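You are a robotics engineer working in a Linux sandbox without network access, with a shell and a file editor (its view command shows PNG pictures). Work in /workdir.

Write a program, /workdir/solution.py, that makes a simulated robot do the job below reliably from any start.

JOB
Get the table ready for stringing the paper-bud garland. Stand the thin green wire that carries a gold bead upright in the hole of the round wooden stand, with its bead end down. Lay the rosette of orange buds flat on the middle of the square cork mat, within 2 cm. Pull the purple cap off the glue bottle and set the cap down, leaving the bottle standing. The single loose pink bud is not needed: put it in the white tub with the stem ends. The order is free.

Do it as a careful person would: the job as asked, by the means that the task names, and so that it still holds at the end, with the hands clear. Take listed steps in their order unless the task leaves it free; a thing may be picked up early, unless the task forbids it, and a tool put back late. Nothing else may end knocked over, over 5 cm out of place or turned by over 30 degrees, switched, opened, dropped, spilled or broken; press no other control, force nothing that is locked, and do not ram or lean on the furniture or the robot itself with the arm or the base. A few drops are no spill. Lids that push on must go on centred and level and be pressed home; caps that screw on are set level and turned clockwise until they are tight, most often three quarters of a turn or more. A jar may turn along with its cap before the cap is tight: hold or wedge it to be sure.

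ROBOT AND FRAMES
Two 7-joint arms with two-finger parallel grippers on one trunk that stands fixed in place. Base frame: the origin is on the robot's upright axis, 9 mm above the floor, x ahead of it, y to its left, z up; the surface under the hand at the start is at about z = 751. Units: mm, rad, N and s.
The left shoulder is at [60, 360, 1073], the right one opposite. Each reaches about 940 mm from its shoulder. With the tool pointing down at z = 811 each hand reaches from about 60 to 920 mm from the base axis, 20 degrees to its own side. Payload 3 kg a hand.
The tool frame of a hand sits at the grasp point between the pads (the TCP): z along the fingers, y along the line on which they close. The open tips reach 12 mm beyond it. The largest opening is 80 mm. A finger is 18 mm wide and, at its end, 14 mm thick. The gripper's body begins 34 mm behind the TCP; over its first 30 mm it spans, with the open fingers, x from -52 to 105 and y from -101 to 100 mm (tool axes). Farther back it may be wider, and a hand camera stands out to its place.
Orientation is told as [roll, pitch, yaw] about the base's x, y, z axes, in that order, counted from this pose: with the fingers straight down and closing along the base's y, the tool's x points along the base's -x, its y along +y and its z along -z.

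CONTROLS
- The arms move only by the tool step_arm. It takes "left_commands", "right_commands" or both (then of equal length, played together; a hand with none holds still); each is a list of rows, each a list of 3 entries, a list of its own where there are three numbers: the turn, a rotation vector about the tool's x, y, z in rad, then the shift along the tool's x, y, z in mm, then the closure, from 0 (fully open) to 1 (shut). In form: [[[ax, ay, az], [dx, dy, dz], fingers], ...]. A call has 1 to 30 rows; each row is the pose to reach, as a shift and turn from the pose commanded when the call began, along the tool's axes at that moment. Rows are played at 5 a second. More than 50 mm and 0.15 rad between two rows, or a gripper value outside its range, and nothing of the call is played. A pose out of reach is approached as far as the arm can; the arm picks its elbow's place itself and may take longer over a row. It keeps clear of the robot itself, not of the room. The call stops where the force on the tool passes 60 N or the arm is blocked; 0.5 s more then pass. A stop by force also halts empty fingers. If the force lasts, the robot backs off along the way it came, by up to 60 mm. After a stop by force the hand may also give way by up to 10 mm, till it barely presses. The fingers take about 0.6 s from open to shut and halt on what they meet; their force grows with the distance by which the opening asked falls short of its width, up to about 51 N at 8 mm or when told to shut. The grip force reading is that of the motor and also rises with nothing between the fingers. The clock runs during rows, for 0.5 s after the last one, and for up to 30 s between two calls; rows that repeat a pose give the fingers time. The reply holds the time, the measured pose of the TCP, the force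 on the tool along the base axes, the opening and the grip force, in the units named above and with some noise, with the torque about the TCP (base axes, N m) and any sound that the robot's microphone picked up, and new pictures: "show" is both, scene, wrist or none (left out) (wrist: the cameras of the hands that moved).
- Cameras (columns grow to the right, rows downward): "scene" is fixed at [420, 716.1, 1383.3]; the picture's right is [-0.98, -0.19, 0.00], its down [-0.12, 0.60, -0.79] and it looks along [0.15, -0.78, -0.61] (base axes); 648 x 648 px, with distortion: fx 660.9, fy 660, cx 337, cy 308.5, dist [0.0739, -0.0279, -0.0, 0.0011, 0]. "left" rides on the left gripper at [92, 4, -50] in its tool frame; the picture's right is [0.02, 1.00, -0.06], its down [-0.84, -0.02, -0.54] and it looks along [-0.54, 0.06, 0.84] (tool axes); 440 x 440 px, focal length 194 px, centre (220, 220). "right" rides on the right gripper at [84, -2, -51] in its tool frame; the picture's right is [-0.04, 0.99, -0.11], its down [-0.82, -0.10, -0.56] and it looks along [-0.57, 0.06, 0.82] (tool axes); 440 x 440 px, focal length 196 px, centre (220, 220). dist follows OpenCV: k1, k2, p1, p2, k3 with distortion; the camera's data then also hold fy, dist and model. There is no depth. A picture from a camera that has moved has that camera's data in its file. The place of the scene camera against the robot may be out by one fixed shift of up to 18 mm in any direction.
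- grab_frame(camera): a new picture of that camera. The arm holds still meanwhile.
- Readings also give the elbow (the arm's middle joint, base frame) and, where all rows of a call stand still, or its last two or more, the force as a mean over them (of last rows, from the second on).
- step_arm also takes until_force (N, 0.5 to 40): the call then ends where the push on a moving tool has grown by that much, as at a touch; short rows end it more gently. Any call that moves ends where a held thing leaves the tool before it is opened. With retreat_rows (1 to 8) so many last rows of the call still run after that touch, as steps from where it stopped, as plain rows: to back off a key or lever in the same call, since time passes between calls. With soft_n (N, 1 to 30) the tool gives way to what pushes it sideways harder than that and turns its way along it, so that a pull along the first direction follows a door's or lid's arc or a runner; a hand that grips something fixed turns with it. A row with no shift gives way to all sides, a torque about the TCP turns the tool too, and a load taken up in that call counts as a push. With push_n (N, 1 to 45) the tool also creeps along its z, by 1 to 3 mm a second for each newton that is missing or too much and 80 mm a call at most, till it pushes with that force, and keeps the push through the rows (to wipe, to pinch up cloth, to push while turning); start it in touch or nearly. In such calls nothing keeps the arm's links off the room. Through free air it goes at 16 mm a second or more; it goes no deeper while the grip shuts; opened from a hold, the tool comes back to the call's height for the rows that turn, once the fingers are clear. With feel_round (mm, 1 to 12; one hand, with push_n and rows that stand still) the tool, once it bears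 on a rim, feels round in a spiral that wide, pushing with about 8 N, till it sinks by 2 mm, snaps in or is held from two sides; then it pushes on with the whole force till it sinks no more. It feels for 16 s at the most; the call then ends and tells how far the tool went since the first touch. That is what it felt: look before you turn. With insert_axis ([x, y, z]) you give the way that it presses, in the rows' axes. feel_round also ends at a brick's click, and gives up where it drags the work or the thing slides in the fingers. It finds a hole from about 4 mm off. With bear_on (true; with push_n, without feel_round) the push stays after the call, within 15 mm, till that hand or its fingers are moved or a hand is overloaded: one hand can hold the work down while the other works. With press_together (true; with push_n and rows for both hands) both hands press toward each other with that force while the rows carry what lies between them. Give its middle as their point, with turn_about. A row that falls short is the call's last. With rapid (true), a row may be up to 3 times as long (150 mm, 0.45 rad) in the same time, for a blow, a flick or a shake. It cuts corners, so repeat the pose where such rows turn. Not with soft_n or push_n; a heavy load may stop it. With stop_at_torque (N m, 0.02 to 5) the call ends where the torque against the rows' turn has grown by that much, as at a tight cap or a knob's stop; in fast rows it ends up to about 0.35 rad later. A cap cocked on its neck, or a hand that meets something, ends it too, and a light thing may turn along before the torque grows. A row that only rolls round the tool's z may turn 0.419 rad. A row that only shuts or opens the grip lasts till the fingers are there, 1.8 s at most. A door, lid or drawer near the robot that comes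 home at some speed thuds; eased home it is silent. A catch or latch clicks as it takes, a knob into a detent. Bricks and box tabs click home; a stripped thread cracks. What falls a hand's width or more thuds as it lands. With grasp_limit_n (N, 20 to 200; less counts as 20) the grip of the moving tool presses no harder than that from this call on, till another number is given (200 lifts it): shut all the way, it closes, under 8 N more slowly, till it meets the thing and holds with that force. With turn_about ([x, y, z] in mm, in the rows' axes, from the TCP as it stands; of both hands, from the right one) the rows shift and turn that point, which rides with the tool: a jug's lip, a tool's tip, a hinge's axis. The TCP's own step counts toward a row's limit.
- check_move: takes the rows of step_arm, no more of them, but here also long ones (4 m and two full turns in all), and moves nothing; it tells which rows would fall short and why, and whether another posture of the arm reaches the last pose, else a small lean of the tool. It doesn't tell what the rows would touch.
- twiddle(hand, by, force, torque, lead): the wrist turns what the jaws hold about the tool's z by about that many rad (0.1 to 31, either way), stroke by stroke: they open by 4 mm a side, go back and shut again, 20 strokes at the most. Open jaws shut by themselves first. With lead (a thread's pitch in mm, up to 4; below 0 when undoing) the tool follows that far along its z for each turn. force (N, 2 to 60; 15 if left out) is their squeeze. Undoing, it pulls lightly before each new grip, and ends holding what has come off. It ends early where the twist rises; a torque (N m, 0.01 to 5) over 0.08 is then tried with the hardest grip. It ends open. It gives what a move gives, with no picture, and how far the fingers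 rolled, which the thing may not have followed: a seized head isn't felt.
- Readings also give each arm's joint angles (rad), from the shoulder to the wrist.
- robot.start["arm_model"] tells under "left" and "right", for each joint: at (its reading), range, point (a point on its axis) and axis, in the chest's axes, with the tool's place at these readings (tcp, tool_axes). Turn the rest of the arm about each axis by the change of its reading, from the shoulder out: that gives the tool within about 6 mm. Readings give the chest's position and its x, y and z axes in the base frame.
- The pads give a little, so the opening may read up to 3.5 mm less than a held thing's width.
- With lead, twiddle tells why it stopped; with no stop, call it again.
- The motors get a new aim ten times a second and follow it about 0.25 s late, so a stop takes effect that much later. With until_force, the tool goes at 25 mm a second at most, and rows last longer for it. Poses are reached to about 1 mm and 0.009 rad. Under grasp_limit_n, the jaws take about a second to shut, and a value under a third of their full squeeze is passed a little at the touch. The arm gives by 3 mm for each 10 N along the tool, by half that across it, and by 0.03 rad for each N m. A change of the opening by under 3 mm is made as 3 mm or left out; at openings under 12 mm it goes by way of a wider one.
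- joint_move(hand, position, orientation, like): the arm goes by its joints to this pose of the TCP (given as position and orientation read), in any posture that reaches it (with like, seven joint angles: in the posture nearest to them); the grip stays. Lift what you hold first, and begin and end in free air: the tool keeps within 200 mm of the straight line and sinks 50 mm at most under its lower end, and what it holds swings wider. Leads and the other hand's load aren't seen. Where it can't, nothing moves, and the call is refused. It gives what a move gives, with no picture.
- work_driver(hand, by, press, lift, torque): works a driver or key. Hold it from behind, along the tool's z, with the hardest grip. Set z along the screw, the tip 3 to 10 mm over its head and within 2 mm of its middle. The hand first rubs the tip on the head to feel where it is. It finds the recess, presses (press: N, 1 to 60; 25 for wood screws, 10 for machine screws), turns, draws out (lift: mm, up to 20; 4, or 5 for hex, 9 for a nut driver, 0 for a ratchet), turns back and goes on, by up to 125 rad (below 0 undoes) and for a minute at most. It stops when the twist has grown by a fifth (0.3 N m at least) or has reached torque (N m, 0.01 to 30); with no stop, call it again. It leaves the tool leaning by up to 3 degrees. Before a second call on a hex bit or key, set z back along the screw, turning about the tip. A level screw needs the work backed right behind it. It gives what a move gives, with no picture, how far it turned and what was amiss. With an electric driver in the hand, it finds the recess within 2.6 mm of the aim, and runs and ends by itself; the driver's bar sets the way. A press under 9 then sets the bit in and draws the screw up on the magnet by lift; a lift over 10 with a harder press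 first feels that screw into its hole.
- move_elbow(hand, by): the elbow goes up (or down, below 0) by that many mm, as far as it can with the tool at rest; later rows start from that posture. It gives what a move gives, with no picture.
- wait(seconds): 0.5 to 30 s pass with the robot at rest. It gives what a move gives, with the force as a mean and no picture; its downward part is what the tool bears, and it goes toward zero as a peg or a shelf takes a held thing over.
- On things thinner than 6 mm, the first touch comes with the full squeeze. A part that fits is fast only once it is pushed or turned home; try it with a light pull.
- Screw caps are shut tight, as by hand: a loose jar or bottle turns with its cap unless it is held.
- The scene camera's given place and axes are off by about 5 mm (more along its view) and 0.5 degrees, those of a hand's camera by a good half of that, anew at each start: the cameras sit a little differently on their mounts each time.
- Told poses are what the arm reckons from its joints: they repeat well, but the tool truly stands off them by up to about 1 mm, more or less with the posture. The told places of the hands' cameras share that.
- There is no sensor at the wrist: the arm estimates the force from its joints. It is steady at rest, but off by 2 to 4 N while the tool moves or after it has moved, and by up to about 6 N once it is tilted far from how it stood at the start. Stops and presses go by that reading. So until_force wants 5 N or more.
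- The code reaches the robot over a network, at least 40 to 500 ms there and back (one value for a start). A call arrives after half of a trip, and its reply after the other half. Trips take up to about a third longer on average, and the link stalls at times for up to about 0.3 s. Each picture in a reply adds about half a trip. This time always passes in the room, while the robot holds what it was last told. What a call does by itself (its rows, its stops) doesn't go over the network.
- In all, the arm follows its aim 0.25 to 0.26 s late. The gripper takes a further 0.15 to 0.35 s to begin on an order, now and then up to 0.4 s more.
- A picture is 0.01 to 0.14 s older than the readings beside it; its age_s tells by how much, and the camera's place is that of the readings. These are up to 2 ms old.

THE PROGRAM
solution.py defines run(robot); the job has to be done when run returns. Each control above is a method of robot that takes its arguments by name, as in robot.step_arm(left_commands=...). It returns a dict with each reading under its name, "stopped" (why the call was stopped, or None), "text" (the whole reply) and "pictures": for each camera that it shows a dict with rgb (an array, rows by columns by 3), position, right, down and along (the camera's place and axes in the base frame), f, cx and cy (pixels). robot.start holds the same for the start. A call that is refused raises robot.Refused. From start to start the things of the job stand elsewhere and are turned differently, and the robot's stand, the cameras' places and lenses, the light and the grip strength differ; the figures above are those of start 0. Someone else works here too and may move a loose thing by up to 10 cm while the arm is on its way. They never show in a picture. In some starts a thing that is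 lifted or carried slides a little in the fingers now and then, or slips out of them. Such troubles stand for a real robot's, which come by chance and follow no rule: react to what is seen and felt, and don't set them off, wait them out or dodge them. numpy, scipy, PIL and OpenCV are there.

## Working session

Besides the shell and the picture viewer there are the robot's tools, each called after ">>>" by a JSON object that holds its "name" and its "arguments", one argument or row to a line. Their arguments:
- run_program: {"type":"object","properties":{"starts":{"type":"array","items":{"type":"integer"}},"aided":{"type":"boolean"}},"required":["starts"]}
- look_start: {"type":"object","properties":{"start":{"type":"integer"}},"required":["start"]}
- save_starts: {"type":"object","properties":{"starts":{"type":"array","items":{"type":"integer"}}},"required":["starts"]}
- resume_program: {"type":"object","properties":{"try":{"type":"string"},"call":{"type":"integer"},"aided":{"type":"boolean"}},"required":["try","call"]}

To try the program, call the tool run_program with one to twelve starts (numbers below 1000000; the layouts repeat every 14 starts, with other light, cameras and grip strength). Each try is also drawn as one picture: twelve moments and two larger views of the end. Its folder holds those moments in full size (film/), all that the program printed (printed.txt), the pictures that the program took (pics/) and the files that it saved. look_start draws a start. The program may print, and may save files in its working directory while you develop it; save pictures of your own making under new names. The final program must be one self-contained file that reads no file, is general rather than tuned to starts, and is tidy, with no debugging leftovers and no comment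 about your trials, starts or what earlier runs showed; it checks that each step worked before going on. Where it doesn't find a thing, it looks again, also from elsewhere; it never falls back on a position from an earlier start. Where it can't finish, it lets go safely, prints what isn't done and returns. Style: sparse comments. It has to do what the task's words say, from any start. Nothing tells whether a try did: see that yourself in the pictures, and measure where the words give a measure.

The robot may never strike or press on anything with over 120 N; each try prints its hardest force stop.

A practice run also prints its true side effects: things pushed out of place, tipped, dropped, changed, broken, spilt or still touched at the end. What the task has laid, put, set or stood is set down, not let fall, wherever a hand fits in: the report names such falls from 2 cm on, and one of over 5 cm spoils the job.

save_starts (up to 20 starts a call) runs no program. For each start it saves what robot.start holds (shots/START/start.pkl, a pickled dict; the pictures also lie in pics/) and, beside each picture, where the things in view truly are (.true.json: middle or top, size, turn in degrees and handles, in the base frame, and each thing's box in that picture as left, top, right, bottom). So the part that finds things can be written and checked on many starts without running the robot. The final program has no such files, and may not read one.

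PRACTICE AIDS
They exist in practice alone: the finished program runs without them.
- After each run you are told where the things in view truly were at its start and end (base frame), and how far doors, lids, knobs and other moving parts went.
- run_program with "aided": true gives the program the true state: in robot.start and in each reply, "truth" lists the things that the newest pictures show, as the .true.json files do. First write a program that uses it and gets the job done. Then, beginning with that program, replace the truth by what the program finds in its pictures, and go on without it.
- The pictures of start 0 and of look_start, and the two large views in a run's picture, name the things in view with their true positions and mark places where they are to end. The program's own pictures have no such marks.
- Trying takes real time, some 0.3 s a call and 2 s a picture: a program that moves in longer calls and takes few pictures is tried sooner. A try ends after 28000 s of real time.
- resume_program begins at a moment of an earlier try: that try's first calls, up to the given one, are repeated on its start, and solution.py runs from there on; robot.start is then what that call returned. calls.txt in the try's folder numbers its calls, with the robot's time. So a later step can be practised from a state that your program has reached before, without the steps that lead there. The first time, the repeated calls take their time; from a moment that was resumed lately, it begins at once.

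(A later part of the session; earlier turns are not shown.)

```bash
cd /workdir && cat dev/src/e_plan.py dev/src/f_scene.py
```

```text
# ---------------------------------------------------------------- what is in the way

LEVELS = np.array([0, 7, 14, 24, 36, 70, 110, 160, 220, 290])
SCRAP_HEIGHT, CLUTTER_HEIGHT, TALL = 4, 27, 36
SLIM = ('bud', 'wire', 'cap')


def footprint(thing, margin):
    points = KINDS[thing.kind].outline @ turn('z', thing.yaw)[:2, :2].T + thing.xy
    points = (points[:, None] + circles(margin, 12)).reshape(-1, 2)
    return cv2.convexHull(np.rint(GRID.cells(points)).astype(np.int32))


class Ground:
    """The clutter besides the known things. Where a picture shows the cloth, the air in front of it is empty."""

    def __init__(self, views, table, things):
        self.empty = np.array([np.max([view.read(view.blue, at(GRID.xy, table + level)) for view in views], 0) > .5
                               for level in LEVELS])
        cloth = max(blobs(cv2.erode(self.empty[0].astype(np.uint8), disc(1))), key=len, default=None)
        if cloth is None:
            raise Trouble('the table is not to be seen')
        top = cv2.fillConvexPoly(np.zeros(GRID.xy.shape[:2], np.uint8), cv2.convexHull(cloth.astype(np.int32)), 1)
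        self.inset = cv2.distanceTransform(top, cv2.DIST_L2, 5) * GRID.step
        patches = ndimage.label(~self.empty[0])[0]
        self.empty |= np.isin(patches, patches[top == 0]) & (self.inset < 45) & (norm(GRID.xy) < 600)
        heights = np.where(self.empty.any(0), LEVELS[self.empty.argmax(0)], CLUTTER_HEIGHT)
        self.heights = heights.clip(0, CLUTTER_HEIGHT).astype(np.uint8)
        for thing in things:
            if thing.kind not in SLIM:
                cv2.fillConvexPoly(self.heights, footprint(thing, 14), 0)
        bulky = cv2.morphologyEx(self.heights, cv2.MORPH_OPEN, disc(5))
        for thing in things:
            cv2.fillConvexPoly(self.heights, footprint(thing, 14), 0)
        self.heights = np.maximum(self.heights, bulky)
        half_width = cv2.distanceTransform(np.sign(self.heights), cv2.DIST_L2, 5) * GRID.step
        for columns, rows in map(np.transpose, blobs(self.heights > 0)):
            points = at(GRID.xy[rows, columns], table)
            pale = sum(view.read(view.pale - .75 * view.solid, points).sum() for view in views) > 0
            if np.median(self.heights[rows, columns]) <= 14 or pale and half_width[rows, columns].max() < 19:
                self.heights[rows, columns] = SCRAP_HEIGHT


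class Obstacles:
    """A height map of the clutter and of some of the known things."""

    def __init__(self, ground, table, things, clutter_height=CLUTTER_HEIGHT):
        self.table, self.empty = table, ground.empty
        heights = ground.heights.clip(0, clutter_height)
        for thing in sorted(things, key=lambda thing: KINDS[thing.kind].height):
            kind = KINDS[thing.kind]
            cv2.fillConvexPoly(heights, footprint(thing, kind.margin), int(kind.height + thing.base))
        self.room = cv2.distanceTransform((heights == 0).astype(np.uint8), cv2.DIST_L2, 5) * GRID.step
        self.room = np.minimum(self.room, ground.inset - 30)
        self.near = cv2.dilate(heights, disc(2)).astype(float)
        self.wide = cv2.dilate(heights, disc(7)).astype(float)

    def body_hazard(self, points):
        """A cost for each set of points; infinite where they would strike something."""
        z = points[..., 2] - self.table
        level = np.searchsorted(LEVELS, z).clip(0, len(LEVELS) - 1)
        unseen = (z > TALL) & (z < LEVELS[-1]) & ~GRID.read(self.empty, points, level)
        cost = 60 * (z < GRID.read(self.wide, points) + 12).mean(-1) + 6 * unseen.mean(-1)
        return np.where((z < GRID.read(self.near, points) + 4).any(-1), np.inf, cost)

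    def tip_hazard(self, points):
        """The same for fingers and what they hold, which may come down to the table and close to low things."""
        z = points[..., 2] - self.table
        near, wide = GRID.read(self.near, points), GRID.read(self.wide, points)
        scraping = (near > 0) & (z < near)
        cost = 10 * scraping.any(-1) + 100 * scraping.mean(-1) + 6 * ((wide > 0) & (z < wide)).mean(-1)
        return np.where((scraping & (near > TALL)).any(-1) | (z < -8).any(-1), np.inf, cost)

    def hand_hazard(self, poses, tips):
        return self.body_hazard(poses.place(HAND_POINTS)) + self.tip_hazard(poses.place(tips))

    def highest(self, start, end, radius):
        """The height of what lies along a straight way of that half width."""
        way = np.linspace(start, end, int(norm(end - start) / 6) + 2)
        return GRID.read(self.near, way[:, None, None] + circles((0, radius / 2, radius), 16)).max()


@dataclass
class Leg:
    """One arm's part in each of a number of options: the poses to go through, first to last."""
    arm: Arm
    routes: list
    obstacles: Obstacles
    opening: float
    least_bend: float = .8

    def rate(self, poses):
        """The cost and the postures for each of these routes."""
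        chain, (count, length) = self.arm.chain, poses.position.shape[:2]
        index = np.repeat(np.arange(count), len(SEEDS))
        joints, reached = chain.inverse(poses[index, -1], np.tile(SEEDS, (count, 1)))
        cost, postures = np.where(reached, 0., np.inf), np.repeat(joints[:, None], length, 1)
        for k in reversed(range(length)):
            live = np.flatnonzero(np.isfinite(cost))
            if not len(live):
                break
            later = postures[live, min(k + 1, length - 1)]
            joints, reached = chain.inverse(poses[index[live], k], later, 22)
            postures[live, k] = joints
            jump = abs(joints - later).max(1)
            reached &= joints[:, 3] > self.least_bend
            cost[live] += np.where(reached & (jump < 1.2), chain.strain(joints) / length + 8 * jump ** 2, np.inf)
            links = chain.link_points(joints)
            cost[live] += self.obstacles.body_hazard(links)
            body = np.concatenate([links[:, ::5], poses[index[live], k].raised(40).place(HAND_POINTS[::3])], 1)
            room = self.arm.parked_neighbour.query(body, distance_upper_bound=120)[0].min(1)
            cost[live] += np.where(room > 35, 20 * ramp(room, 120, 35), np.inf)
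        cost += .7 * abs(postures[:, 0] - self.arm.joints).sum(1)
        cost += 60 * ramp(chain.room(postures).min((1, 2)), .14, .03)
        best = cost.reshape(count, -1).argmin(1) + np.arange(count) * len(SEEDS)
        return cost[best], postures[best]


@dataclass
class Plan:
    cost: float
    option: int
    legs: tuple
    starts: list

    @property
    def arm(self):
        return self.legs[0].arm

    @property
    def route(self):
        return self.legs[0].routes[self.option]


def choose(costs, *legs):
    """The cheapest option that all the arms can go through, or None."""
    costs = np.array(costs, float)
    if not len(costs):
        return None
    poses = [stack(leg.routes) for leg in legs]
    for leg, pose in zip(legs, poses):
        costs += leg.obstacles.hand_hazard(pose, finger_points(leg.opening)).sum(1)
        for missed in leg.arm.missed:
            alike = ramp((pose.axes * missed.axes).sum((2, 3)), 2, 3)
            costs += 40 * (alike * ramp(norm(pose.position - missed.position), 100, 0)).max(1)
        for back, reach in ((0, 941), (207, 815)):
            costs[(norm(pose.backed(back).position - leg.arm.chain.shoulder) > reach).any(1)] = np.inf
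    order = [k for k in np.argsort(costs) if np.isfinite(costs[k])][:240]
    best = None
    for first in range(0, len(order), 20):
        batch = order[first:first + 20]
        if best and best.cost < costs[batch[0]] + 12:
            break
        rated = [leg.rate(pose[batch]) for leg, pose in zip(legs, poses)]
        totals = costs[batch] + sum(cost for cost, _ in rated)
        k = totals.argmin()
        if totals[k] < (best.cost if best else np.inf):
            best = Plan(totals[k], batch[k], legs, [postures[k, 0] for _, postures in rated])
    return best


def cheapest(plans):
    return min(filter(None, plans), key=lambda plan: plan.cost, default=None)


def way_round(arm, goal, obstacles, tips, other, floor):
    """A clear path to the posture, as low as may be but not under the floor's height, or None.

    The tool turns as it would if the joints went straight to their goals, which keeps them off their limits.
    Straight over both ends the air is taken to be free.
    """
    chain, neighbour = arm.chain, cKDTree(other.outline())
    direct = np.linspace(arm.joints, goal, 12)
    swept = chain.forward(direct)[0]
    ends = swept[[0, -1]]
    for places in (np.linspace(*ends.position, len(direct)), swept.position):
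        raised = direct
        for height in obstacles.table + floor + np.array([0, 30, 60, 90, 120, 160, 220, 300]):
            higher, reached = chain.inverse(Pose(at(places, places[:, 2].clip(height)), swept.axes), raised, 10)
            raised = np.where(reached[:, None], higher, raised)
            stops = [direct[0], *raised, goal]
            joints = np.vstack([np.linspace(a, b, int(norm(a - b) / .007) + 2) for a, b in zip(stops, stops[1:])])
            path = chain.forward(joints)[0]
            astray = [norm((path.position - end.position)[:, :2]) + 100 * norm(end.rotation_to(path)) for end in ends]
            checked = np.flatnonzero(np.minimum(*astray) > 12)[::4]
            if not len(checked):
                return path
            body = np.concatenate([path[checked].place(HAND_POINTS), chain.link_points(joints[checked])], 1)
            ahead = path[checked].place(tips)
            if (np.isfinite(obstacles.body_hazard(body)).all() and (obstacles.tip_hazard(ahead) < 10).all()
                    and ahead[..., 2].min() > min(obstacles.table + 4, ends.place(tips)[..., 2].min())
                    and neighbour.query(body[:, ::3], distance_upper_bound=20)[0].min() > 20):
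                return path
    return None


# ---------------------------------------------------------------- keeping track of the table

# Where the left hand looks from: x, y, height over the table, yaw, lean. The right hand mirrors it.
NEAR, FAR = (520, 190, 270, 0, -20), (720, 170, 350, 0, -5)
OUTWARD, INWARD = (600, 210, 250, 70, -15), (600, 180, 250, -85, -10)
CLOSE_IN, OUTER, FAR_INWARD = (400, 170, 230, 0, -20), (560, 400, 260, 0, -10), (740, 170, 340, -50, -5)
PARKED = (390, 500, 320, 0, 0)


class Scene:
    """The height of the table and the places of the things, as the hands' cameras show them."""

    def __init__(self, link, arms):
        self.link, self.arms = link, arms
        self.table, self.felt = ROUGH_TABLE_HEIGHT, False
        self.mounts = {arm.side: np.zeros(6) for arm in arms}
        self.marks, self.things, self.ground = [], {}, None
        self.seen, self.placed = set(), set()
        self.sought = ['mat', 'tub', 'stand', 'bottle', 'rosette', 'bud', 'wire']

    def station(self, arm, x, y, height, yaw, lean):
        return tool((x, y * arm.outward, self.table + height), yaw * arm.outward, lean)

    def look(self, arm):
        picture = self.link.robot.grab_frame(camera=arm.side)['pictures'][arm.side]
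        return View(picture, arm.side, self.mounts[arm.side])

    def go_both(self, station):
        goals = {arm: self.station(arm, *station) for arm in self.arms}
        count = max(len(arm.line(goal, 45)) for arm, goal in goals.items())
        rows = {arm: arm.line(goal, 45, count) for arm, goal in goals.items()}
        stopped = self.link.play({arm: r + r[-1:] for arm, r in rows.items()})
        if stopped:
            raise Trouble(f'the hands {stopped}')

    def survey(self, stations):
        """Looks over the whole table with both hands and leaves them parked."""
        views = []
        for station in stations:
            self.go_both(station)
            views += [self.look(arm) for arm in self.arms]
        self.go_both(PARKED)
        if not self.marks:
            self.marks = [(s.kind, s.view, s.view.project(at(s.xy, self.table + KINDS[kind].middle)))
                          for kind in self.sought if KINDS[kind].middle
                          for s in self.sightings(kind, views) if s.score > .75]
            self.calibrate()
            for view in views:
                view.remount(self.mounts[view.side])
        self.seen = {kind for kind in self.sought if self.locate(kind, views)}
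        self.ground = Ground(views, self.table, [self.things[kind] for kind in self.seen])

    def calibrate(self):
        """Finds how the cameras sit on their brackets and the height of the table, from the things seen by both."""
        kinds = sorted({kind for kind, _, _ in self.marks})
        places = [np.median([view.on_plane(pixel, self.table + KINDS[k].middle)
                             for k, view, pixel in self.marks if k == kind], 0) for kind in kinds]

        def misfit(guess):
            mounts, table = dict(zip(self.mounts, guess[:12].reshape(2, 6) * MOUNT_SPREAD)), guess[12]
            places = dict(zip(kinds, guess[13:].reshape(-1, 2)))
            for view in {view for _, view, _ in self.marks}:
                view.remount(mounts[view.side])
            errors = [view.project(at(places[kind], table + KINDS[kind].middle)) - pixel
                      for kind, view, pixel in self.marks]
            return np.r_[np.ravel(errors) / .4, guess[:12], (table - self.table) / (.2 if self.felt else 30)]

        best = least_squares(misfit, np.r_[np.zeros(12), self.table, np.ravel(places)], loss='soft_l1', f_scale=1.5).x
        self.mounts = dict(zip(self.mounts, best[:12].reshape(2, 6) * MOUNT_SPREAD))
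        if not self.felt:
            self.table = best[12]

    def note_touch(self, height):
        if not self.felt or abs(height - self.table) < 3:
            first, self.table, self.felt = not self.felt, height, True
            if first:
                self.calibrate()

    def sightings(self, kind, views, within=np.inf):
        """The sightings, one from each picture, of the place that the pictures support best."""
        centre = self.things[kind].xy if kind in self.things else np.zeros(2)
        found = [replace(s, view=view) for view in views for s in KINDS[kind].finder(view, self.table, self.things)
                 if s.score > .3 and norm(s.xy - centre) < within]
        found.sort(key=lambda s: s.score)
        groups = [list({s.view: s for s in found if norm(s.xy - lead.xy) < 25 and s.lying == lead.lying}.values())
                  for lead in found if lead.score > .45]
        return max(groups, key=lambda group: sum(s.score ** 3 for s in group), default=[])

    def is_at(self, kind, xy):
        return kind in self.things and norm(self.things[kind].xy - xy) < 25

    def locate(self, kind, views, within=np.inf):
        group = self.sightings(kind, views, within)
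        strayed = group and kind in self.placed and not self.is_at(kind, group[0].xy)
        if not group or len(views) > 1 and sum(s.score for s in group) < (1.5 if strayed else .75):
            return None
        weights = [s.score ** 3 / s.view.pixel_size(at(s.xy, self.table)) ** 2 for s in group]
        best = group[np.argmax(weights)]
        self.things[kind] = replace(best, xy=np.average([s.xy for s in group], 0, weights))
        return self.things[kind]

    def check(self, kind, arm):
        """Finds the thing anew from where the hand is, and notices if the bottle has been moved."""
        view = self.look(arm)
        if kind != 'bottle' and 'bottle' in self.things:
            for bottle in self.sightings('bottle', [view], 150):
                if bottle.score > .6 and norm(bottle.xy - self.things['bottle'].xy) > 12:
                    self.things['bottle'] = bottle
        return self.locate(kind, [view], 150)

    def obstacles(self, *ignored, wire_up=False):
        things = [thing for thing in self.things.values() if thing.kind not in ignored]
        if 'wire' in self.placed or wire_up and 'stand' in self.things:
            things.append(replace(self.things['stand'], kind='standing wire'))
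        return Obstacles(self.ground, self.table, things, SCRAP_HEIGHT if 'clutter' in ignored else CLUTTER_HEIGHT)

    def free_spots(self, obstacles, radius, step=5):
        """Places on the cloth with that much room round them, and a cost for being cramped or hard to reach."""
        room = obstacles.room[::step, ::step]
        spots, room = GRID.xy[::step, ::step][room > radius], room[room > radius]
        reach = np.minimum(*(norm(spots - arm.chain.shoulder[:2]) for arm in self.arms))
        return spots, 16 * ramp(room, radius + 40, radius) + 50 * (ramp(reach, 420, 300) + ramp(reach, 700, 830))
```

```bash
cd /workdir && sed -n 1,400p dev/src/g_job.py
```

```text
# ---------------------------------------------------------------- the job

HOVER, CARRY, FINGERTIP = 150, 62, 12
MOST_ROUNDS, MOST_TRIES = 28, 5
ASKEW = (0, -25, 25, 180, 155, 205)
GENTLE_GRIP, FIRM_GRIP, FULL_GRIP = 20, 30, 200
# The wire is held by its bead; in the tool's axes these are the bead's place and the way to the tip.
WIRE_LEAN, MOST_WIRE_TILT, THREAD_DEPTH, THREAD_REACH = 25, 10, 13, 944
PROBES = np.vstack([(0, 0), *circles(1.2, 6), *circles(2.4, 12)])
THREAD_LEAN = 90 + np.degrees(WIRE_SLOPE) - WIRE_LEAN
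BEAD_SEAT, WIRE_WAY = np.array([3., 0., 8.3]), turn('y', -THREAD_LEAN)[:, 2]
WIRE_RUN = np.linspace(WIRE_STUB, WIRE_STUB - WIRE_LENGTH, 15)
# Taken with the opposite lean, its long end points ahead like a cane.
CANE_LEAN, CANE_SEAT = 42, np.array([-4.5, 0., 8.])
CANE_POINTS = CANE_SEAT + np.outer(WIRE_RUN, turn('y', -WIRE_LEAN - CANE_LEAN) @ WIRE_WAY)
CANE_TOUCH = CANE_POINTS[-3:-1].mean(0)
STROKE, MOST_STROKES = 32, 5
COLLAR_HOLD, BODY_HOLD, CAP_HOLD, PULL, PULL_OPENING = 90, 62, 121.5, 32, 36
# A fallen cap is taken aslant, with its middle at this place in the tool, and stood up by leaning the other way.
CAP_SEAT, CAP_TAKING_LEAN, CAP_STANDING_LEAN = np.array([-.5, 0., 11.2]), 30, 52
SLANTS = {'wire': (BEAD_RADIUS, WIRE_LEAN, BEAD_SEAT), 'cane': (BEAD_RADIUS, -CANE_LEAN, CANE_SEAT),
          'cap': (CAP_RADIUS, CAP_TAKING_LEAN, CAP_SEAT)}


@dataclass
class Grasp:
    """How a thing is taken: the opening before, the gap that shows it is held, and its extent in the hand."""
    opening: float
    gaps: tuple
    points: np.ndarray


GRASPS = {
    'bud': Grasp(30, (1.5, 12), box((-28, 28), (-5, 5), (5, 12))),
    'rosette': Grasp(76, (36, 58), box((-27, 27), (-27, 27), (4, 12))),
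    'cap': Grasp(27, (5, 27), box((-14, 14), (-7, 7), (0, 19))),
    'wire': Grasp(32, (8, 15), BEAD_SEAT + np.outer(WIRE_RUN, WIRE_WAY)),
    'bottle': Grasp(56, (16, 24), np.zeros((0, 3))),
}


@dataclass
class Load:
    """What a hand holds, and where it can be set down if things go wrong."""
    kind: str
    points: np.ndarray
    refuge: Pose
    joints: np.ndarray


def tracked(pose, before, after):
    """The pose, shifted and turned as the thing's estimate was."""
    period = 360 if before.lying and after.lying else KINDS[before.kind].symmetry
    angle = (after.yaw - before.yaw + period / 2) % period - period / 2 if period else 0.
    return pose.turned(turn('z', angle), at(before.xy, 0.)).moved(at(after.xy - before.xy, after.base - before.base))


def seated(point, yaw, lean, seat):
    """The pose in which that place of the tool is at the point."""
    pose = tool(point, yaw, lean)
    return pose.moved(-pose.axes @ seat)


def upright(point, yaw):
    """The pose, leaning toward the yaw, in which the held wire stands with its tip on that point."""
    return seated(point + WIRE_STUB * UP, yaw + 180, -THREAD_LEAN, BEAD_SEAT)


class Job:
    def __init__(self, robot):
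        self.link = Link(robot)
        self.arms = [Arm(self.link, side) for side in ('left', 'right')]
        self.scene = Scene(self.link, self.arms)
        self.things, self.placed = self.scene.things, self.scene.placed
        self.failures = Counter()
        self.blocked_grasps = []
        self.bottle_home = self.stand_home = None
        self.cap_off = False

    @property
    def table(self):
        return self.scene.table

    def other(self, arm):
        return self.arms[1 - self.arms.index(arm)]

    # Getting about

    def travel(self, arm, joints, floor=HOVER + 20, ignored=()):
        tips = finger_points(arm.gap)
        if arm.load:
            tips = np.vstack([tips, arm.load.points])
        path = way_round(arm, joints, self.scene.obstacles(*ignored), tips, self.other(arm), floor)
        if path is None:
            raise Trouble(f'there is no clear way for the {arm.side} hand')
        arm.follow(path, 28 if arm.load else 42)

    def park(self, arm):
        goal = self.scene.station(arm, *PARKED)
        if norm(arm.pose.position - goal.position) > 40 or norm(arm.pose.rotation_to(goal)) > .2:
            arm.opening = 80.
            joints = arm.chain.solve(goal, HOME_JOINTS)
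            try:
                self.travel(arm, joints, HOVER + 50)
            except Trouble:
                arm.rise(goal.position[2])
                if arm.load or arm.pose.position[2] < self.table + 240:
                    raise
                arm.swing(goal, joints)

    def survey(self, *stations):
        if self.scene.ground:
            for arm in self.arms:
                self.park(arm)
        self.scene.survey(stations or (NEAR, FAR))
        for arm in self.arms:
            arm.parked_neighbour = cKDTree(self.other(arm).outline())

    def need(self, *kinds):
        for stations in ((OUTWARD, FAR, INWARD, NEAR), (CLOSE_IN, OUTER, FAR_INWARD, FAR, NEAR)):
            if not self.scene.seen.issuperset(kinds):
                self.survey(*stations)
        for kind in kinds:
            if kind not in self.scene.seen:
                raise Trouble(f'the {kind} is not to be seen')

    def confirm(self, kind, arm):
        """Looks at the thing from where the hand is, and if need be from higher up."""
        thing = self.scene.check(kind, arm)
        if not thing:
            arm.rise(max(self.table + HOVER + 50, arm.pose.position[2] + 15))
            thing = self.scene.check(kind, arm)
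        if not thing:
            self.scene.seen.discard(kind)
            raise Trouble(f'the {kind} is not where it was')
        return thing

    def approach(self, kind, make_plan, looks, floor=HOVER + 20):
        """Goes through the first poses of a plan, looking at the thing; plans anew if it has been moved.

        Returns the plan and its route, corrected by what was seen last.
        """
        for _ in range(4):
            plan = make_plan()
            if not plan:
                raise Trouble(f'the {kind} is out of reach')
            arm, before, bottle = plan.arm, self.things[kind], self.things.get('bottle')
            if not self.other(arm).load:
                self.park(self.other(arm))
            if not arm.load:
                arm.opening = plan.legs[0].opening
            self.travel(arm, plan.starts[0], floor)
            route = plan.route
            for k in range(looks):
                arm.move(route[k])
                after = self.confirm(kind, arm)
                route = [tracked(pose, before, after) for pose in plan.route]
                if (norm(after.xy - before.xy) > 12 or norm(route[0].rotation_to(plan.route[0])) > .25
                        or kind != 'bottle' and self.things.get('bottle') is not bottle):
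                    if k:
                        arm.move(plan.route[0])
                    break
            else:
                if norm(arm.pose.position - route[looks - 1].position) > 16:
                    arm.move(route[looks - 1])
                return plan, route
        raise Trouble(f'the {kind} does not stay put')

    def touch_down(self, arm, pose, above, below):
        """Goes down to the pose by feel. Returns how far over it the hand met something, or None."""
        arm.move(pose.raised(above), 15)
        height = None
        while arm.feel(UP * (pose.position[2] - below - arm.pose.position[2])):
            earlier, height = height, arm.pose.position[2] - pose.position[2]
            if height < 2.5 or earlier is not None and earlier - height < 1.5:
                return height
        return None

    def withdraw(self, arm):
        back = arm.pose.backed(45)
        arm.move(back if arm.reaches(back) else arm.pose.raised(35), 20)
        arm.rise(self.table + HOVER)

    def set_down(self, arm, pose, play=(-6, 14)):
        """Lowers the load until it bears, lets go and withdraws."""
        kind = arm.load.kind
        height = self.touch_down(arm, pose, 20, 8)
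        if height is None or not play[0] < height < play[1]:
            raise Trouble(f'the {kind} did not come down where it should')
        if kind in ('bud', 'rosette'):
            with suppress(Slip):
                arm.nudge(1.3 * UP)
        arm.open(min(arm.gap + 18, 80), gently=True)
        self.withdraw(arm)

    # Taking small things from the table

    def taking_plan(self, arm, thing, costs, routes, ignored):
        within = {TUB_FLOOR: 'tub', MAT_TOP: 'mat'}.get(thing.base)
        grasps = stack(routes)[:, -1]
        for blocked in self.blocked_grasps:
            alike = abs(grasps.axes[..., 1] @ blocked.axes[:, 1]) > .95
            costs = costs + 40 * (alike & (norm(grasps.position - blocked.position) < 6))
        obstacles = self.scene.obstacles(thing.kind, within, *ignored)
        return choose(costs, Leg(arm, routes, obstacles, GRASPS[thing.kind].opening))

    def grasp_plan(self, arm, kind, *ignored):
        """The fingers come straight down."""
        thing = self.things[kind]
        turns = range(0, 360, 45) if kind == 'rosette' or kind == 'cap' and not thing.lying else ASKEW
        costs, routes = [], []
        for angle, shift, hover in product(turns, (0, -7, 7) if thing.lying else (0,), (HOVER, CARRY + 10)):
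            pose = tool(at(thing.xy + shift * heading(thing.yaw), self.table + thing.base), thing.yaw + angle)
            routes.append([pose.raised(by) for by in (hover, CARRY, FINGERTIP + 20, FINGERTIP)])
            costs.append(8 * (angle % 45 > 0) + abs(shift) / 2 + 25 * (hover < HOVER))
        return self.taking_plan(arm, thing, costs, routes, ignored)

    def slant_plan(self, arm, kind, *ignored, hold=None):
        """The fingers lean along the lying thing."""
        thing = self.things[kind]
        height, lean, seat = SLANTS[hold or kind]
        point = at(thing.xy, self.table + thing.base)
        grasp = seated(point + height * UP, thing.yaw, lean, seat)
        route = [tool(point + HOVER * UP, thing.yaw), tool(point + CARRY * UP, thing.yaw), grasp.raised(20), grasp]
        return self.taking_plan(arm, thing, [0], [route], ignored)

    def pick(self, kind, arm, planner):
        _, route = self.approach(kind, lambda: planner(arm, kind), 3 if planner == self.grasp_plan else 2)
        slack = 3 if self.scene.felt else 9
        height = self.touch_down(arm, route[-1], slack + 6, slack + 2)
        if height is None or height > slack + 1.5:
            self.blocked_grasps.append(route[-1])
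            raise Trouble(f'the fingers did not get down beside the {kind}')
        if kind != 'wire':
            arm.nudge(.7 * UP)
        if kind == 'rosette':
            arm.pinch(2 * ROSETTE_RADIUS - 4.5 - min(self.failures[kind], 2))
        else:
            arm.shut(GENTLE_GRIP, 5 if kind == 'wire' else 0)
        low, high = GRASPS[kind].gaps
        if not low < arm.gap < high:
            raise Trouble(f'the fingers did not shut on the {kind}')
        if kind == 'wire':
            arm.shut(FULL_GRIP)
        thing = self.things.pop(kind)
        self.placed.discard(kind)
        arm.load = Load(kind, GRASPS[kind].points, arm.pose, arm.joints)
        arm.move(arm.pose.raised(self.table + CARRY - arm.pose.position[2]), 12)
        if not self.holds(arm):
            raise Slip(f'the {kind} did not come up with the fingers')
        if not thing.base:
            self.scene.note_touch(self.table + height)
        return thing

    def holds(self, arm):
        """Whether the load is still in the fingers; the gap can't tell that of the soft rosette."""
        kind, pose = arm.load.kind, arm.pose
        if kind == 'rosette':
            view = self.scene.look(arm)
            return view.read(view.green, pose.place(lathe(((9, 8), (12, 8), (15, 8))))).mean() > .1
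        low, high = GRASPS[kind].gaps
        return low < arm.gap < high

    def able_arm(self, kind, *planners):
        """The arm that can best carry out all these plans for the thing; the bottle is moved if it is in the way."""
        def cost(plans):
            return sum(plan.cost for plan in plans) if plans else np.inf

        def best(*ignored):
            choices = ([planner(arm, kind, *ignored) for planner in planners] for arm in self.arms)
            return min(filter(all, choices), key=cost, default=None)

        found = best()
        if cost(found) > 120 and 'bottle' in self.things and cost(unhindered := best('bottle')) < cost(found) - 60:
            self.move_bottle_aside(unhindered)
            self.survey()
            found = best()
        if not found:
            raise Trouble(f'no hand can bring the {kind} to its place')
        return found[0].arm

    # The bud and the rosette

    def laying_plan(self, arm, target, *ignored):
        height = self.table + FINGERTIP + {'tub': TUB_FLOOR, 'mat': MAT_TOP}[target]
        thing = self.things[target]
        poses = [tool(at(thing.xy, height), thing.yaw + yaw) for yaw in range(0, 360, 30)]
        routes = [[pose.raised(self.table + CARRY - height), pose] for pose in poses]
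        return choose([0] * len(routes), Leg(arm, routes, self.scene.obstacles(target, *ignored), 50))

    def transfer(self, kind, target):
        self.need(kind, target)
        arm = self.able_arm(kind, self.grasp_plan, lambda arm, *ignored: self.laying_plan(arm, target, *ignored))
        thing = self.pick(kind, arm, self.grasp_plan)
        _, route = self.approach(target, lambda: self.laying_plan(arm, target), 1, CARRY)
        self.set_down(arm, route[-1])
        self.things[kind] = replace(thing, xy=self.things[target].xy)
        self.confirm(kind, arm)
        self.placed.add(kind)

    def bud_is_away(self):
        return 'bud' in self.placed and self.things['tub'].covers(self.things['bud'].xy, np.subtract(TUB_SIZE, 10))

    def rosette_is_laid(self):
        return 'rosette' in self.placed and norm(self.things['rosette'].xy - self.things['mat'].xy) < 11

    # Moving the bottle

    def bottle_spots(self):
        """Free places for the bottle, from which it can come back past the standing wire, and their costs."""
        start, obstacles = self.things['bottle'].xy, self.scene.obstacles('bottle', wire_up=True)
        spots, costs = self.scene.free_spots(obstacles, BOTTLE_RADIUS + 22)
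        near = norm(spots - start) < 480
        spots, costs = spots[near], costs[near]
        hurdles, flanks = np.array([[obstacles.highest(start, spot, radius) for spot in spots]
                                    for radius in (BOTTLE_RADIUS, 70)])
        costs += norm(spots - start) / 12 + hurdles / 2 + 30 * (flanks > TALL)
        return spots[hurdles <= TALL], costs[hurdles <= TALL]

    def carrying_plan(self, goal):
        start, obstacles = self.things['bottle'].xy, self.scene.obstacles('bottle')
        lift, costs, routes = obstacles.highest(start, goal, BOTTLE_RADIUS) + 12, [], []
        for yaw, lean in product(range(-180, 180, 30), (0, 20, 40, 60)):
            pose = tool(at(start, 0.), yaw, lean)
            pose = pose.raised(self.table + COLLAR_HOLD - pose.place(finger_points(0))[:, 2].min())
            way = [pose.moved(at(share * (goal - start), lift)) for share in np.linspace(0, 1, 4)]
            routes.append([pose.raised(95), pose.raised(50), pose, *way, way[-1].raised(-lift)])
            costs.append(lean ** 2 / 80)
        return cheapest(choose(costs, Leg(arm, routes, obstacles, GRASPS['bottle'].opening)) for arm in self.arms)

    def carry_bottle(self, goal):
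        """Takes the bottle by its collar and carries it upright and unturned, just clear of what lies between."""
        plan, route = self.approach('bottle', lambda: self.carrying_plan(goal), 2, HOVER + 50)
        arm, pose, bottle = plan.arm, route[2], self.things['bottle']
        if self.bottle_home is None:
            self.bottle_home = bottle.xy
        arm.move(pose, 8, until_force=8)
        low, high = GRASPS['bottle'].gaps
        if arm.shut(FIRM_GRIP) > high:
            arm.open(GRASPS['bottle'].opening, gently=True)
            pose = pose.raised(3.5)
            arm.move(pose)
            arm.shut(FIRM_GRIP)
        if not low < arm.gap < high:
            raise Trouble('the fingers did not shut on the collar of the bottle')
        arm.load = Load('bottle', GRASPS['bottle'].points, pose, arm.joints)
        lift, there = route[3].position[2] - route[2].position[2], pose.moved(at(goal - bottle.xy, 0.))
        arm.move(pose.raised(lift), 6)
        arm.move(there.raised(lift), 16)
        height = self.touch_down(arm, there, min(lift, 20), 6)
        if height is None or height > 14:
            raise Trouble('the bottle did not come down where it should')
        arm.open(GRASPS['bottle'].opening, gently=True)
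        self.things['bottle'] = replace(bottle, xy=goal)
        arm.move(there.raised(95), 20)
        if norm(self.confirm('bottle', arm).xy - goal) < 4:
            self.things['bottle'].xy = goal

    def move_bottle_aside(self, plans):
        self.need('bottle')
        points = np.vstack([stack(plan.route).place(HAND_POINTS).reshape(-1, 3) for plan in plans]
                           + [plan.arm.chain.link_points(plan.starts[0][None])[0] for plan in plans])
        points = points[points[:, 2] < self.table + BOTTLE_TOP + 60]
        spots, costs = self.bottle_spots()
        distances = cKDTree(points[:, :2]).query(spots)[0]
        costs = np.where(distances > 70, costs + 20 * ramp(distances, 130, 70), np.inf)
        totals = {k: costs[k] + plan.cost for k in np.argsort(costs)[:8]
                  if np.isfinite(costs[k]) and (plan := self.carrying_plan(spots[k]))}
        if not totals:
            raise Trouble('there is no room to move the bottle aside')
        self.carry_bottle(spots[min(totals, key=totals.get)])

    def bottle_is_home(self):
        return self.bottle_home is None or norm(self.things['bottle'].xy - self.bottle_home) < 20

    def return_bottle(self):
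        self.need('bottle')
        spots, _ = self.scene.free_spots(self.scene.obstacles('bottle'), BOTTLE_RADIUS + 4, 1)
        offsets = norm(spots - self.bottle_home)
        for k in np.argsort(offsets)[:(offsets < 42).sum():12]:
            if self.carrying_plan(spots[k]):
                self.bottle_home = spots[k]
                return self.carry_bottle(spots[k])
        raise Trouble('the place of the bottle is not to be reached')

    # The cap

    def uncapping_plan(self, spots, costs):
        """One hand holds the bottle from its own side, the other pulls the cap up from across."""
        obstacles, plans = self.scene.obstacles('bottle'), []
        for holder in self.arms:
            options = list(product(range(len(spots)), (-85, -70, -100, -55, -115, -40)))
            holds, pulls = [], []
            for k, yaw in options:
                hold = tool(at(spots[k], self.table + BODY_HOLD), yaw * holder.outward, 85, 180).backed(2)
                pull = tool(at(spots[k], self.table + CAP_HOLD), yaw * holder.outward + 180, 25)
                holds.append([hold.backed(60).raised(110), hold.backed(60), hold])
                pulls.append([pull.backed(40).raised(30), pull, pull.raised(PULL)])
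```

```bash
cd /workdir && sed -n 401,900p dev/src/g_job.py; cat dev/src/x_debug.py
```

```text
            plans.append(choose([costs[k] + abs(yaw + 85) / 10 for k, yaw in options],
                                Leg(holder, holds, obstacles, 80),
                                Leg(self.other(holder), pulls, obstacles, PULL_OPENING)))
        return cheapest(plans)

    def cap_rest_plan(self, arm, *poses):
        """Where to set the cap down; the poses, of which the last one does it, are given for a cap at the origin."""
        obstacles, bottle = self.scene.obstacles(), self.things['bottle'].xy
        spots, costs = self.scene.free_spots(obstacles, 36)
        off_way = cKDTree(np.linspace(bottle, self.bottle_home, 30)).query(spots)[0]
        costs += norm(spots - arm.pose.position[:2]) / 12 + 60 * ramp(off_way, 90, 45)
        for kind in self.things.keys() & {'wire', 'stand'}:
            costs += 40 * ramp(norm(spots - self.things[kind].xy), 190, 120)
        options = list(product(np.argsort(costs)[:50], range(0, 360, 30)))
        routes = [[pose.turned(turn('z', yaw), 0.).moved(at(spots[k], self.table))
                   for pose in (poses[-1].raised(42), *poses)] for k, yaw in options]
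        if routes:
            ends = stack(routes)[:, -1]
            apart = cKDTree(self.other(arm).outline()[:, :2]).query(ends.place(HAND_POINTS[::2])[..., :2])[0].min(1)
            costs = costs[[k for k, _ in options]] + 5 * norm(arm.pose.rotation_to(ends)) + 200 * ramp(apart, 50, 20)
            if plan := choose(costs, Leg(arm, routes, obstacles, 30)):
                return plan
        raise Trouble('there is no room to set the cap down')

    def rest_cap(self, arm, plan):
        self.travel(arm, plan.starts[0], CARRY)
        self.set_down(arm, plan.route[-1], (-8, 20))
        self.things['cap'] = Thing('cap', plan.route[-1].position[:2])
        self.placed.add('cap')
        self.scene.check('cap', arm)

    def cap_is_on(self, arm):
        view = self.scene.look(arm)
        axis = at(self.things['bottle'].xy, self.table) + np.outer(np.arange(112, 122), UP)
        return view.read(view.violet, axis[:, None] + at(circles(1.5, 4)[0], 0.)).mean() > .5

    def cap_is_down(self):
        return 'cap' in self.placed and not self.things['cap'].lying

    def fetch_cap(self):
        """Stands up a cap that has fallen; where there is no room for that, lays it where there is."""
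        self.need('cap')
        slant = self.things['cap'].lying and cheapest(self.slant_plan(arm, 'cap') for arm in self.arms)
        if slant and slant.cost < 40:
            arm = slant.arm
            self.pick('cap', arm, self.slant_plan)
            poses = [seated((CAP_LENGTH / 2 + 1) * UP, 0, -CAP_STANDING_LEAN, CAP_SEAT)]
        else:
            arm = self.able_arm('cap', self.grasp_plan)
            cap = self.pick('cap', arm, self.grasp_plan)
            poses = [seated(CAP_RADIUS * UP, cap.yaw, CAP_TAKING_LEAN, CAP_SEAT)] if cap.lying else []
            poses.append(arm.load.refuge.moved(-at(cap.xy, self.table + cap.base)))
        self.rest_cap(arm, self.cap_rest_plan(arm, *poses))

    def uncap(self):
        if self.cap_off:
            return self.fetch_cap()
        self.need('bottle')

        def in_place():
            return self.uncapping_plan([self.things['bottle'].xy], [0])

        plan = in_place()
        if not plan:
            spots, costs = self.bottle_spots()
            costs += norm(spots - (540, -40)) / 10
            order = np.argsort(costs)[:150]
            plan = self.uncapping_plan(spots[order], costs[order])
            if not plan:
                raise Trouble('there is no room to hold the bottle')
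            self.carry_bottle(plan.legs[1].routes[plan.option][1].position[:2])
        plan, route = self.approach('bottle', in_place, 2, HOVER + 50)
        holder, puller = plan.arm, self.other(plan.arm)
        if self.bottle_home is None:
            self.bottle_home = self.things['bottle'].xy
        if self.failures['cap'] and not self.cap_is_on(holder):
            return self.note_cap_off()
        holder.move(route[-1], 10, until_force=10)
        if not 30 < holder.shut(FULL_GRIP) < 44:
            raise Trouble('the fingers did not shut on the bottle')
        across = holder.pose.axes[:2, 1]
        centre = self.things['bottle'].xy
        self.things['bottle'] = replace(self.things['bottle'],
                                        xy=centre + across * (across @ (holder.pose.position[:2] - centre)))
        self.pull_cap(holder, puller, plan)
        holder.feel(-8 * UP)
        holder.open(gently=True)
        self.withdraw(holder)

    def note_cap_off(self):
        self.cap_off = True
        self.scene.sought.append('cap')

    def pull_cap(self, holder, puller, plan):
        hover, grip, _ = plan.legs[1].routes[plan.option]
        shift = at(self.things['bottle'].xy - grip.position[:2], 0.)
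        puller.opening = PULL_OPENING
        self.travel(puller, plan.starts[1], HOVER + 50)
        puller.move(hover.moved(shift))
        puller.move(grip.moved(shift), 8, until_force=10)
        if not 5 < puller.shut(FULL_GRIP) < 15:
            raise Trouble('the fingers did not shut on the cap')
        rest = self.cap_rest_plan(puller, Pose((CAP_HOLD - CAP_PROFILE[0][1]) * UP, grip.axes))
        puller.nudge(PULL * UP, 2)
        if self.cap_is_on(holder):
            raise Trouble('the cap did not come off')
        self.note_cap_off()
        puller.load = Load('cap', GRASPS['cap'].points, rest.route[-1], rest.starts[0])
        puller.nudge(-48 * unit(at(grip.axes[:, 2], 0.)))
        if not self.holds(puller):
            raise Slip('the cap did not stay in the fingers')
        self.rest_cap(puller, rest)

    # The wire

    def threading_plan(self, arm, *ignored):
        stand, costs, routes = self.things['stand'], [], []
        radial = bearing(stand.xy - arm.chain.shoulder[:2])
        for swing in range(-120, 121, 8):
            pose = upright(at(stand.xy, self.table + STAND_TOP), radial + swing)
            routes.append([pose.moved(turn('z', radial + swing) @ shift)
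                           for shift in ((-50, 20, 50), (-24, 10, 12), (0, 0, 0), (0, 0, -THREAD_DEPTH))])
            costs.append(abs(swing) / 20)

        def plan(penalty, *more):
            obstacles = self.scene.obstacles('stand', *ignored, *more)
            return choose(np.add(costs, penalty), Leg(arm, routes, obstacles, GRASPS['wire'].opening, STRETCHED))

        # The height of clutter is only guessed, and the hand comes down on it by feel.
        return plan(0) or plan(100, 'clutter')

    def overreach(self, xy):
        return min(norm(at(xy, self.table + STAND_TOP) - arm.chain.shoulder) for arm in self.arms) - THREAD_REACH

    def cane_plan(self, arm, kind, *ignored):
        return self.slant_plan(arm, kind, *ignored, hold='cane')

    def drawing_plan(self, arm, *ignored):
        """The wire's long end reaches aslant behind the stand and pushes it square to its own length."""
        start, costs, routes = self.things['stand'].xy, [], []
        radial, obstacles = bearing(start - arm.chain.shoulder[:2]), self.scene.obstacles('stand', *ignored)
        for side, swing in product((-1, 1), range(16, 49, 4)):
            yaw = radial + side * swing
            push = at(heading(yaw + side * 90), 0.)
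            goals = start + np.outer(np.arange(8, STROKE + 1, 2), push[:2])
            goal = next((xy for xy in goals if self.overreach(xy) < -5), goals[-1])
            cost = norm(goal - self.stand_home) + 4 * max(self.overreach(goal), 0)
            cost += 25 * (obstacles.highest(start, goal, STAND_RADIUS - 6) > SCRAP_HEIGHT)
            for dip in (0, 8, 16):
                touch = at(start, self.table + STAND_TOP / 2) - STAND_RADIUS * push
                pose = seated(touch, yaw + 180, dip - CANE_LEAN, CANE_TOUCH)
                beside = pose.moved(-9 * push)
                routes.append([beside.moved(at(-20 * heading(radial), 45.)), beside, pose.moved(at(goal - start, 0.))])
                costs.append(cost + dip / 3 + obstacles.tip_hazard(stack(routes[-1]).place(CANE_POINTS)).sum())
        return choose(costs, Leg(arm, routes, obstacles, 2 * BEAD_RADIUS, STRETCHED))

    def draw_stand_nearer(self):
        """Slides the stand the little way that it takes to reach its hole, with the wire as a cane."""
        if self.stand_home is None:
            self.stand_home = self.things['stand'].xy
        arm = self.able_arm('wire', self.cane_plan, self.drawing_plan)
        self.pick('wire', arm, self.cane_plan)
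        arm.load.points = CANE_POINTS
        for _ in range(MOST_STROKES):
            _, (_, beside, drawn) = self.approach('stand', lambda: self.drawing_plan(arm), 1, CARRY)
            arm.move(beside, 5, until_force=8)
            arm.move(drawn, 3)
            arm.nudge(8 * unit(beside.position - drawn.position))
            arm.move(arm.pose.raised(45), 15)
            if not self.holds(arm):
                raise Slip('the wire has left the fingers')
            if self.overreach(self.confirm('stand', arm).xy) < 1:
                return self.let_go(arm)
        raise Trouble('the stand does not come nearer')

    def stand_wire(self):
        self.need('wire', 'stand')
        if self.overreach(self.things['stand'].xy) > 3:
            return self.draw_stand_nearer()
        arm = self.able_arm('wire', self.slant_plan, self.threading_plan)
        self.pick('wire', arm, self.slant_plan)
        _, route = self.approach('stand', lambda: self.threading_plan(arm), 1, CARRY)
        self.thread(arm, route[1], route[2])
        arm.nudge(1.3 * UP)
        arm.open(GRASPS['wire'].opening, gently=True)
        arm.move(arm.pose.backed(45), 10)
        if not shows_wire_standing(self.scene.look(arm), self.table, self.things['stand']):
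            raise Trouble('the wire does not stand')
        self.placed.add('wire')
        self.withdraw(arm)

    def wire_stands(self):
        return 'wire' in self.placed and 'wire' not in self.scene.seen

    def wire_tip(self, arm, view):
        pose = arm.pose
        found = self.holds(arm) and find_held_wire(view, pose.position + pose.axes @ BEAD_SEAT, pose.axes @ WIRE_WAY)
        if not found or found[1] @ -UP < np.cos(np.radians(MOST_WIRE_TILT)):
            raise Slip('the wire has slipped in the fingers')
        return found[0]

    def thread(self, arm, beside, pose):
        """Sets the tip over the hole by eye, and probes round that place until it sinks in."""
        for offset in PROBES:
            arm.move(beside, 15)
            view = self.scene.look(arm)
            tip, hole = self.wire_tip(arm, view), find_hole(view, self.table, self.things['stand'])
            if hole is None:
                raise Trouble('the hole is not to be seen')
            self.things['stand'].xy = hole
            arm.settle(arm.pose.moved(at(hole + offset - tip[:2], 0.)))
            arm.feel(UP * (pose.position[2] - THREAD_DEPTH - 4 - arm.pose.position[2]))
            depth = pose.position[2] - arm.pose.position[2]
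            if depth > 7:
                self.wire_tip(arm, self.scene.look(arm))
                return
            arm.nudge(max(depth + 10, 6) * UP)
        raise Trouble('the wire does not find the hole')

    # The whole

    def let_go(self, arm, slipped=False):
        """Sets down what the hand still holds, and brings it clear."""
        load = arm.load
        if load and (not slipped or self.holds(arm)):
            if load.kind == 'bottle':
                arm.move(load.refuge.raised(max(arm.pose.position[2] - load.refuge.position[2], 12)), 16)
            else:
                arm.move(arm.pose.raised(25), 12)
                self.travel(arm, arm.chain.solve(load.refuge.raised(45), load.joints), CARRY)
            self.touch_down(arm, load.refuge, 12 if load.kind == 'bottle' else 25, 10)
            if load.kind == 'cap':
                self.things['cap'] = Thing('cap', load.refuge.position[:2])
                self.placed.add('cap')
        if load or arm.pose.position[2] < self.table + HOVER + 20:
            arm.open(min(arm.gap + 30, 80), gently=True)
            self.withdraw(arm)

    def recover(self, trouble):
        for arm in sorted(self.arms, key=lambda arm: (not arm.load, -arm.pose.position[2])):
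            for _ in range(3):
                try:
                    self.let_go(arm, isinstance(trouble, Slip))
                    break
                except Trouble as more:
                    trouble = more

    def do(self):
        steps = {
            'bud': ('put the pink bud in the tub', self.bud_is_away, lambda: self.transfer('bud', 'tub')),
            'rosette': ('lay the rosette on the mat', self.rosette_is_laid, lambda: self.transfer('rosette', 'mat')),
            'cap': ('pull the cap off and set it down', self.cap_is_down, self.uncap),
            'wire': ('stand the wire in its hole', self.wire_stands, self.stand_wire),
            'bottle': ('put the bottle back', self.bottle_is_home, self.return_bottle),
        }
        for _ in range(MOST_ROUNDS):
            kind, name = 'table', 'look over the table'
            try:
                self.survey(*(() if self.scene.ground else (NEAR, OUTWARD, FAR, INWARD)))
                kind = next((kind for kind, (_, done, _) in steps.items()
                             if self.failures[kind] < MOST_TRIES and not done()), None)
                if not kind:
                    break
                name, _, step = steps[kind]
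                step()
            except Trouble as trouble:
                print(f'Could not {name}: {trouble}.')
                self.failures[kind] += 1
                self.recover(trouble)
                if self.failures['table'] >= MOST_TRIES:
                    break
        undone = [name for name, done, _ in steps.values() if not done()]
        print('Not done: ' + '; '.join(undone) + '.' if undone else 'The table is ready.')


def run(robot):
    Job(robot).do()cat: dev/src/x_debug.py: No such file or directory
```

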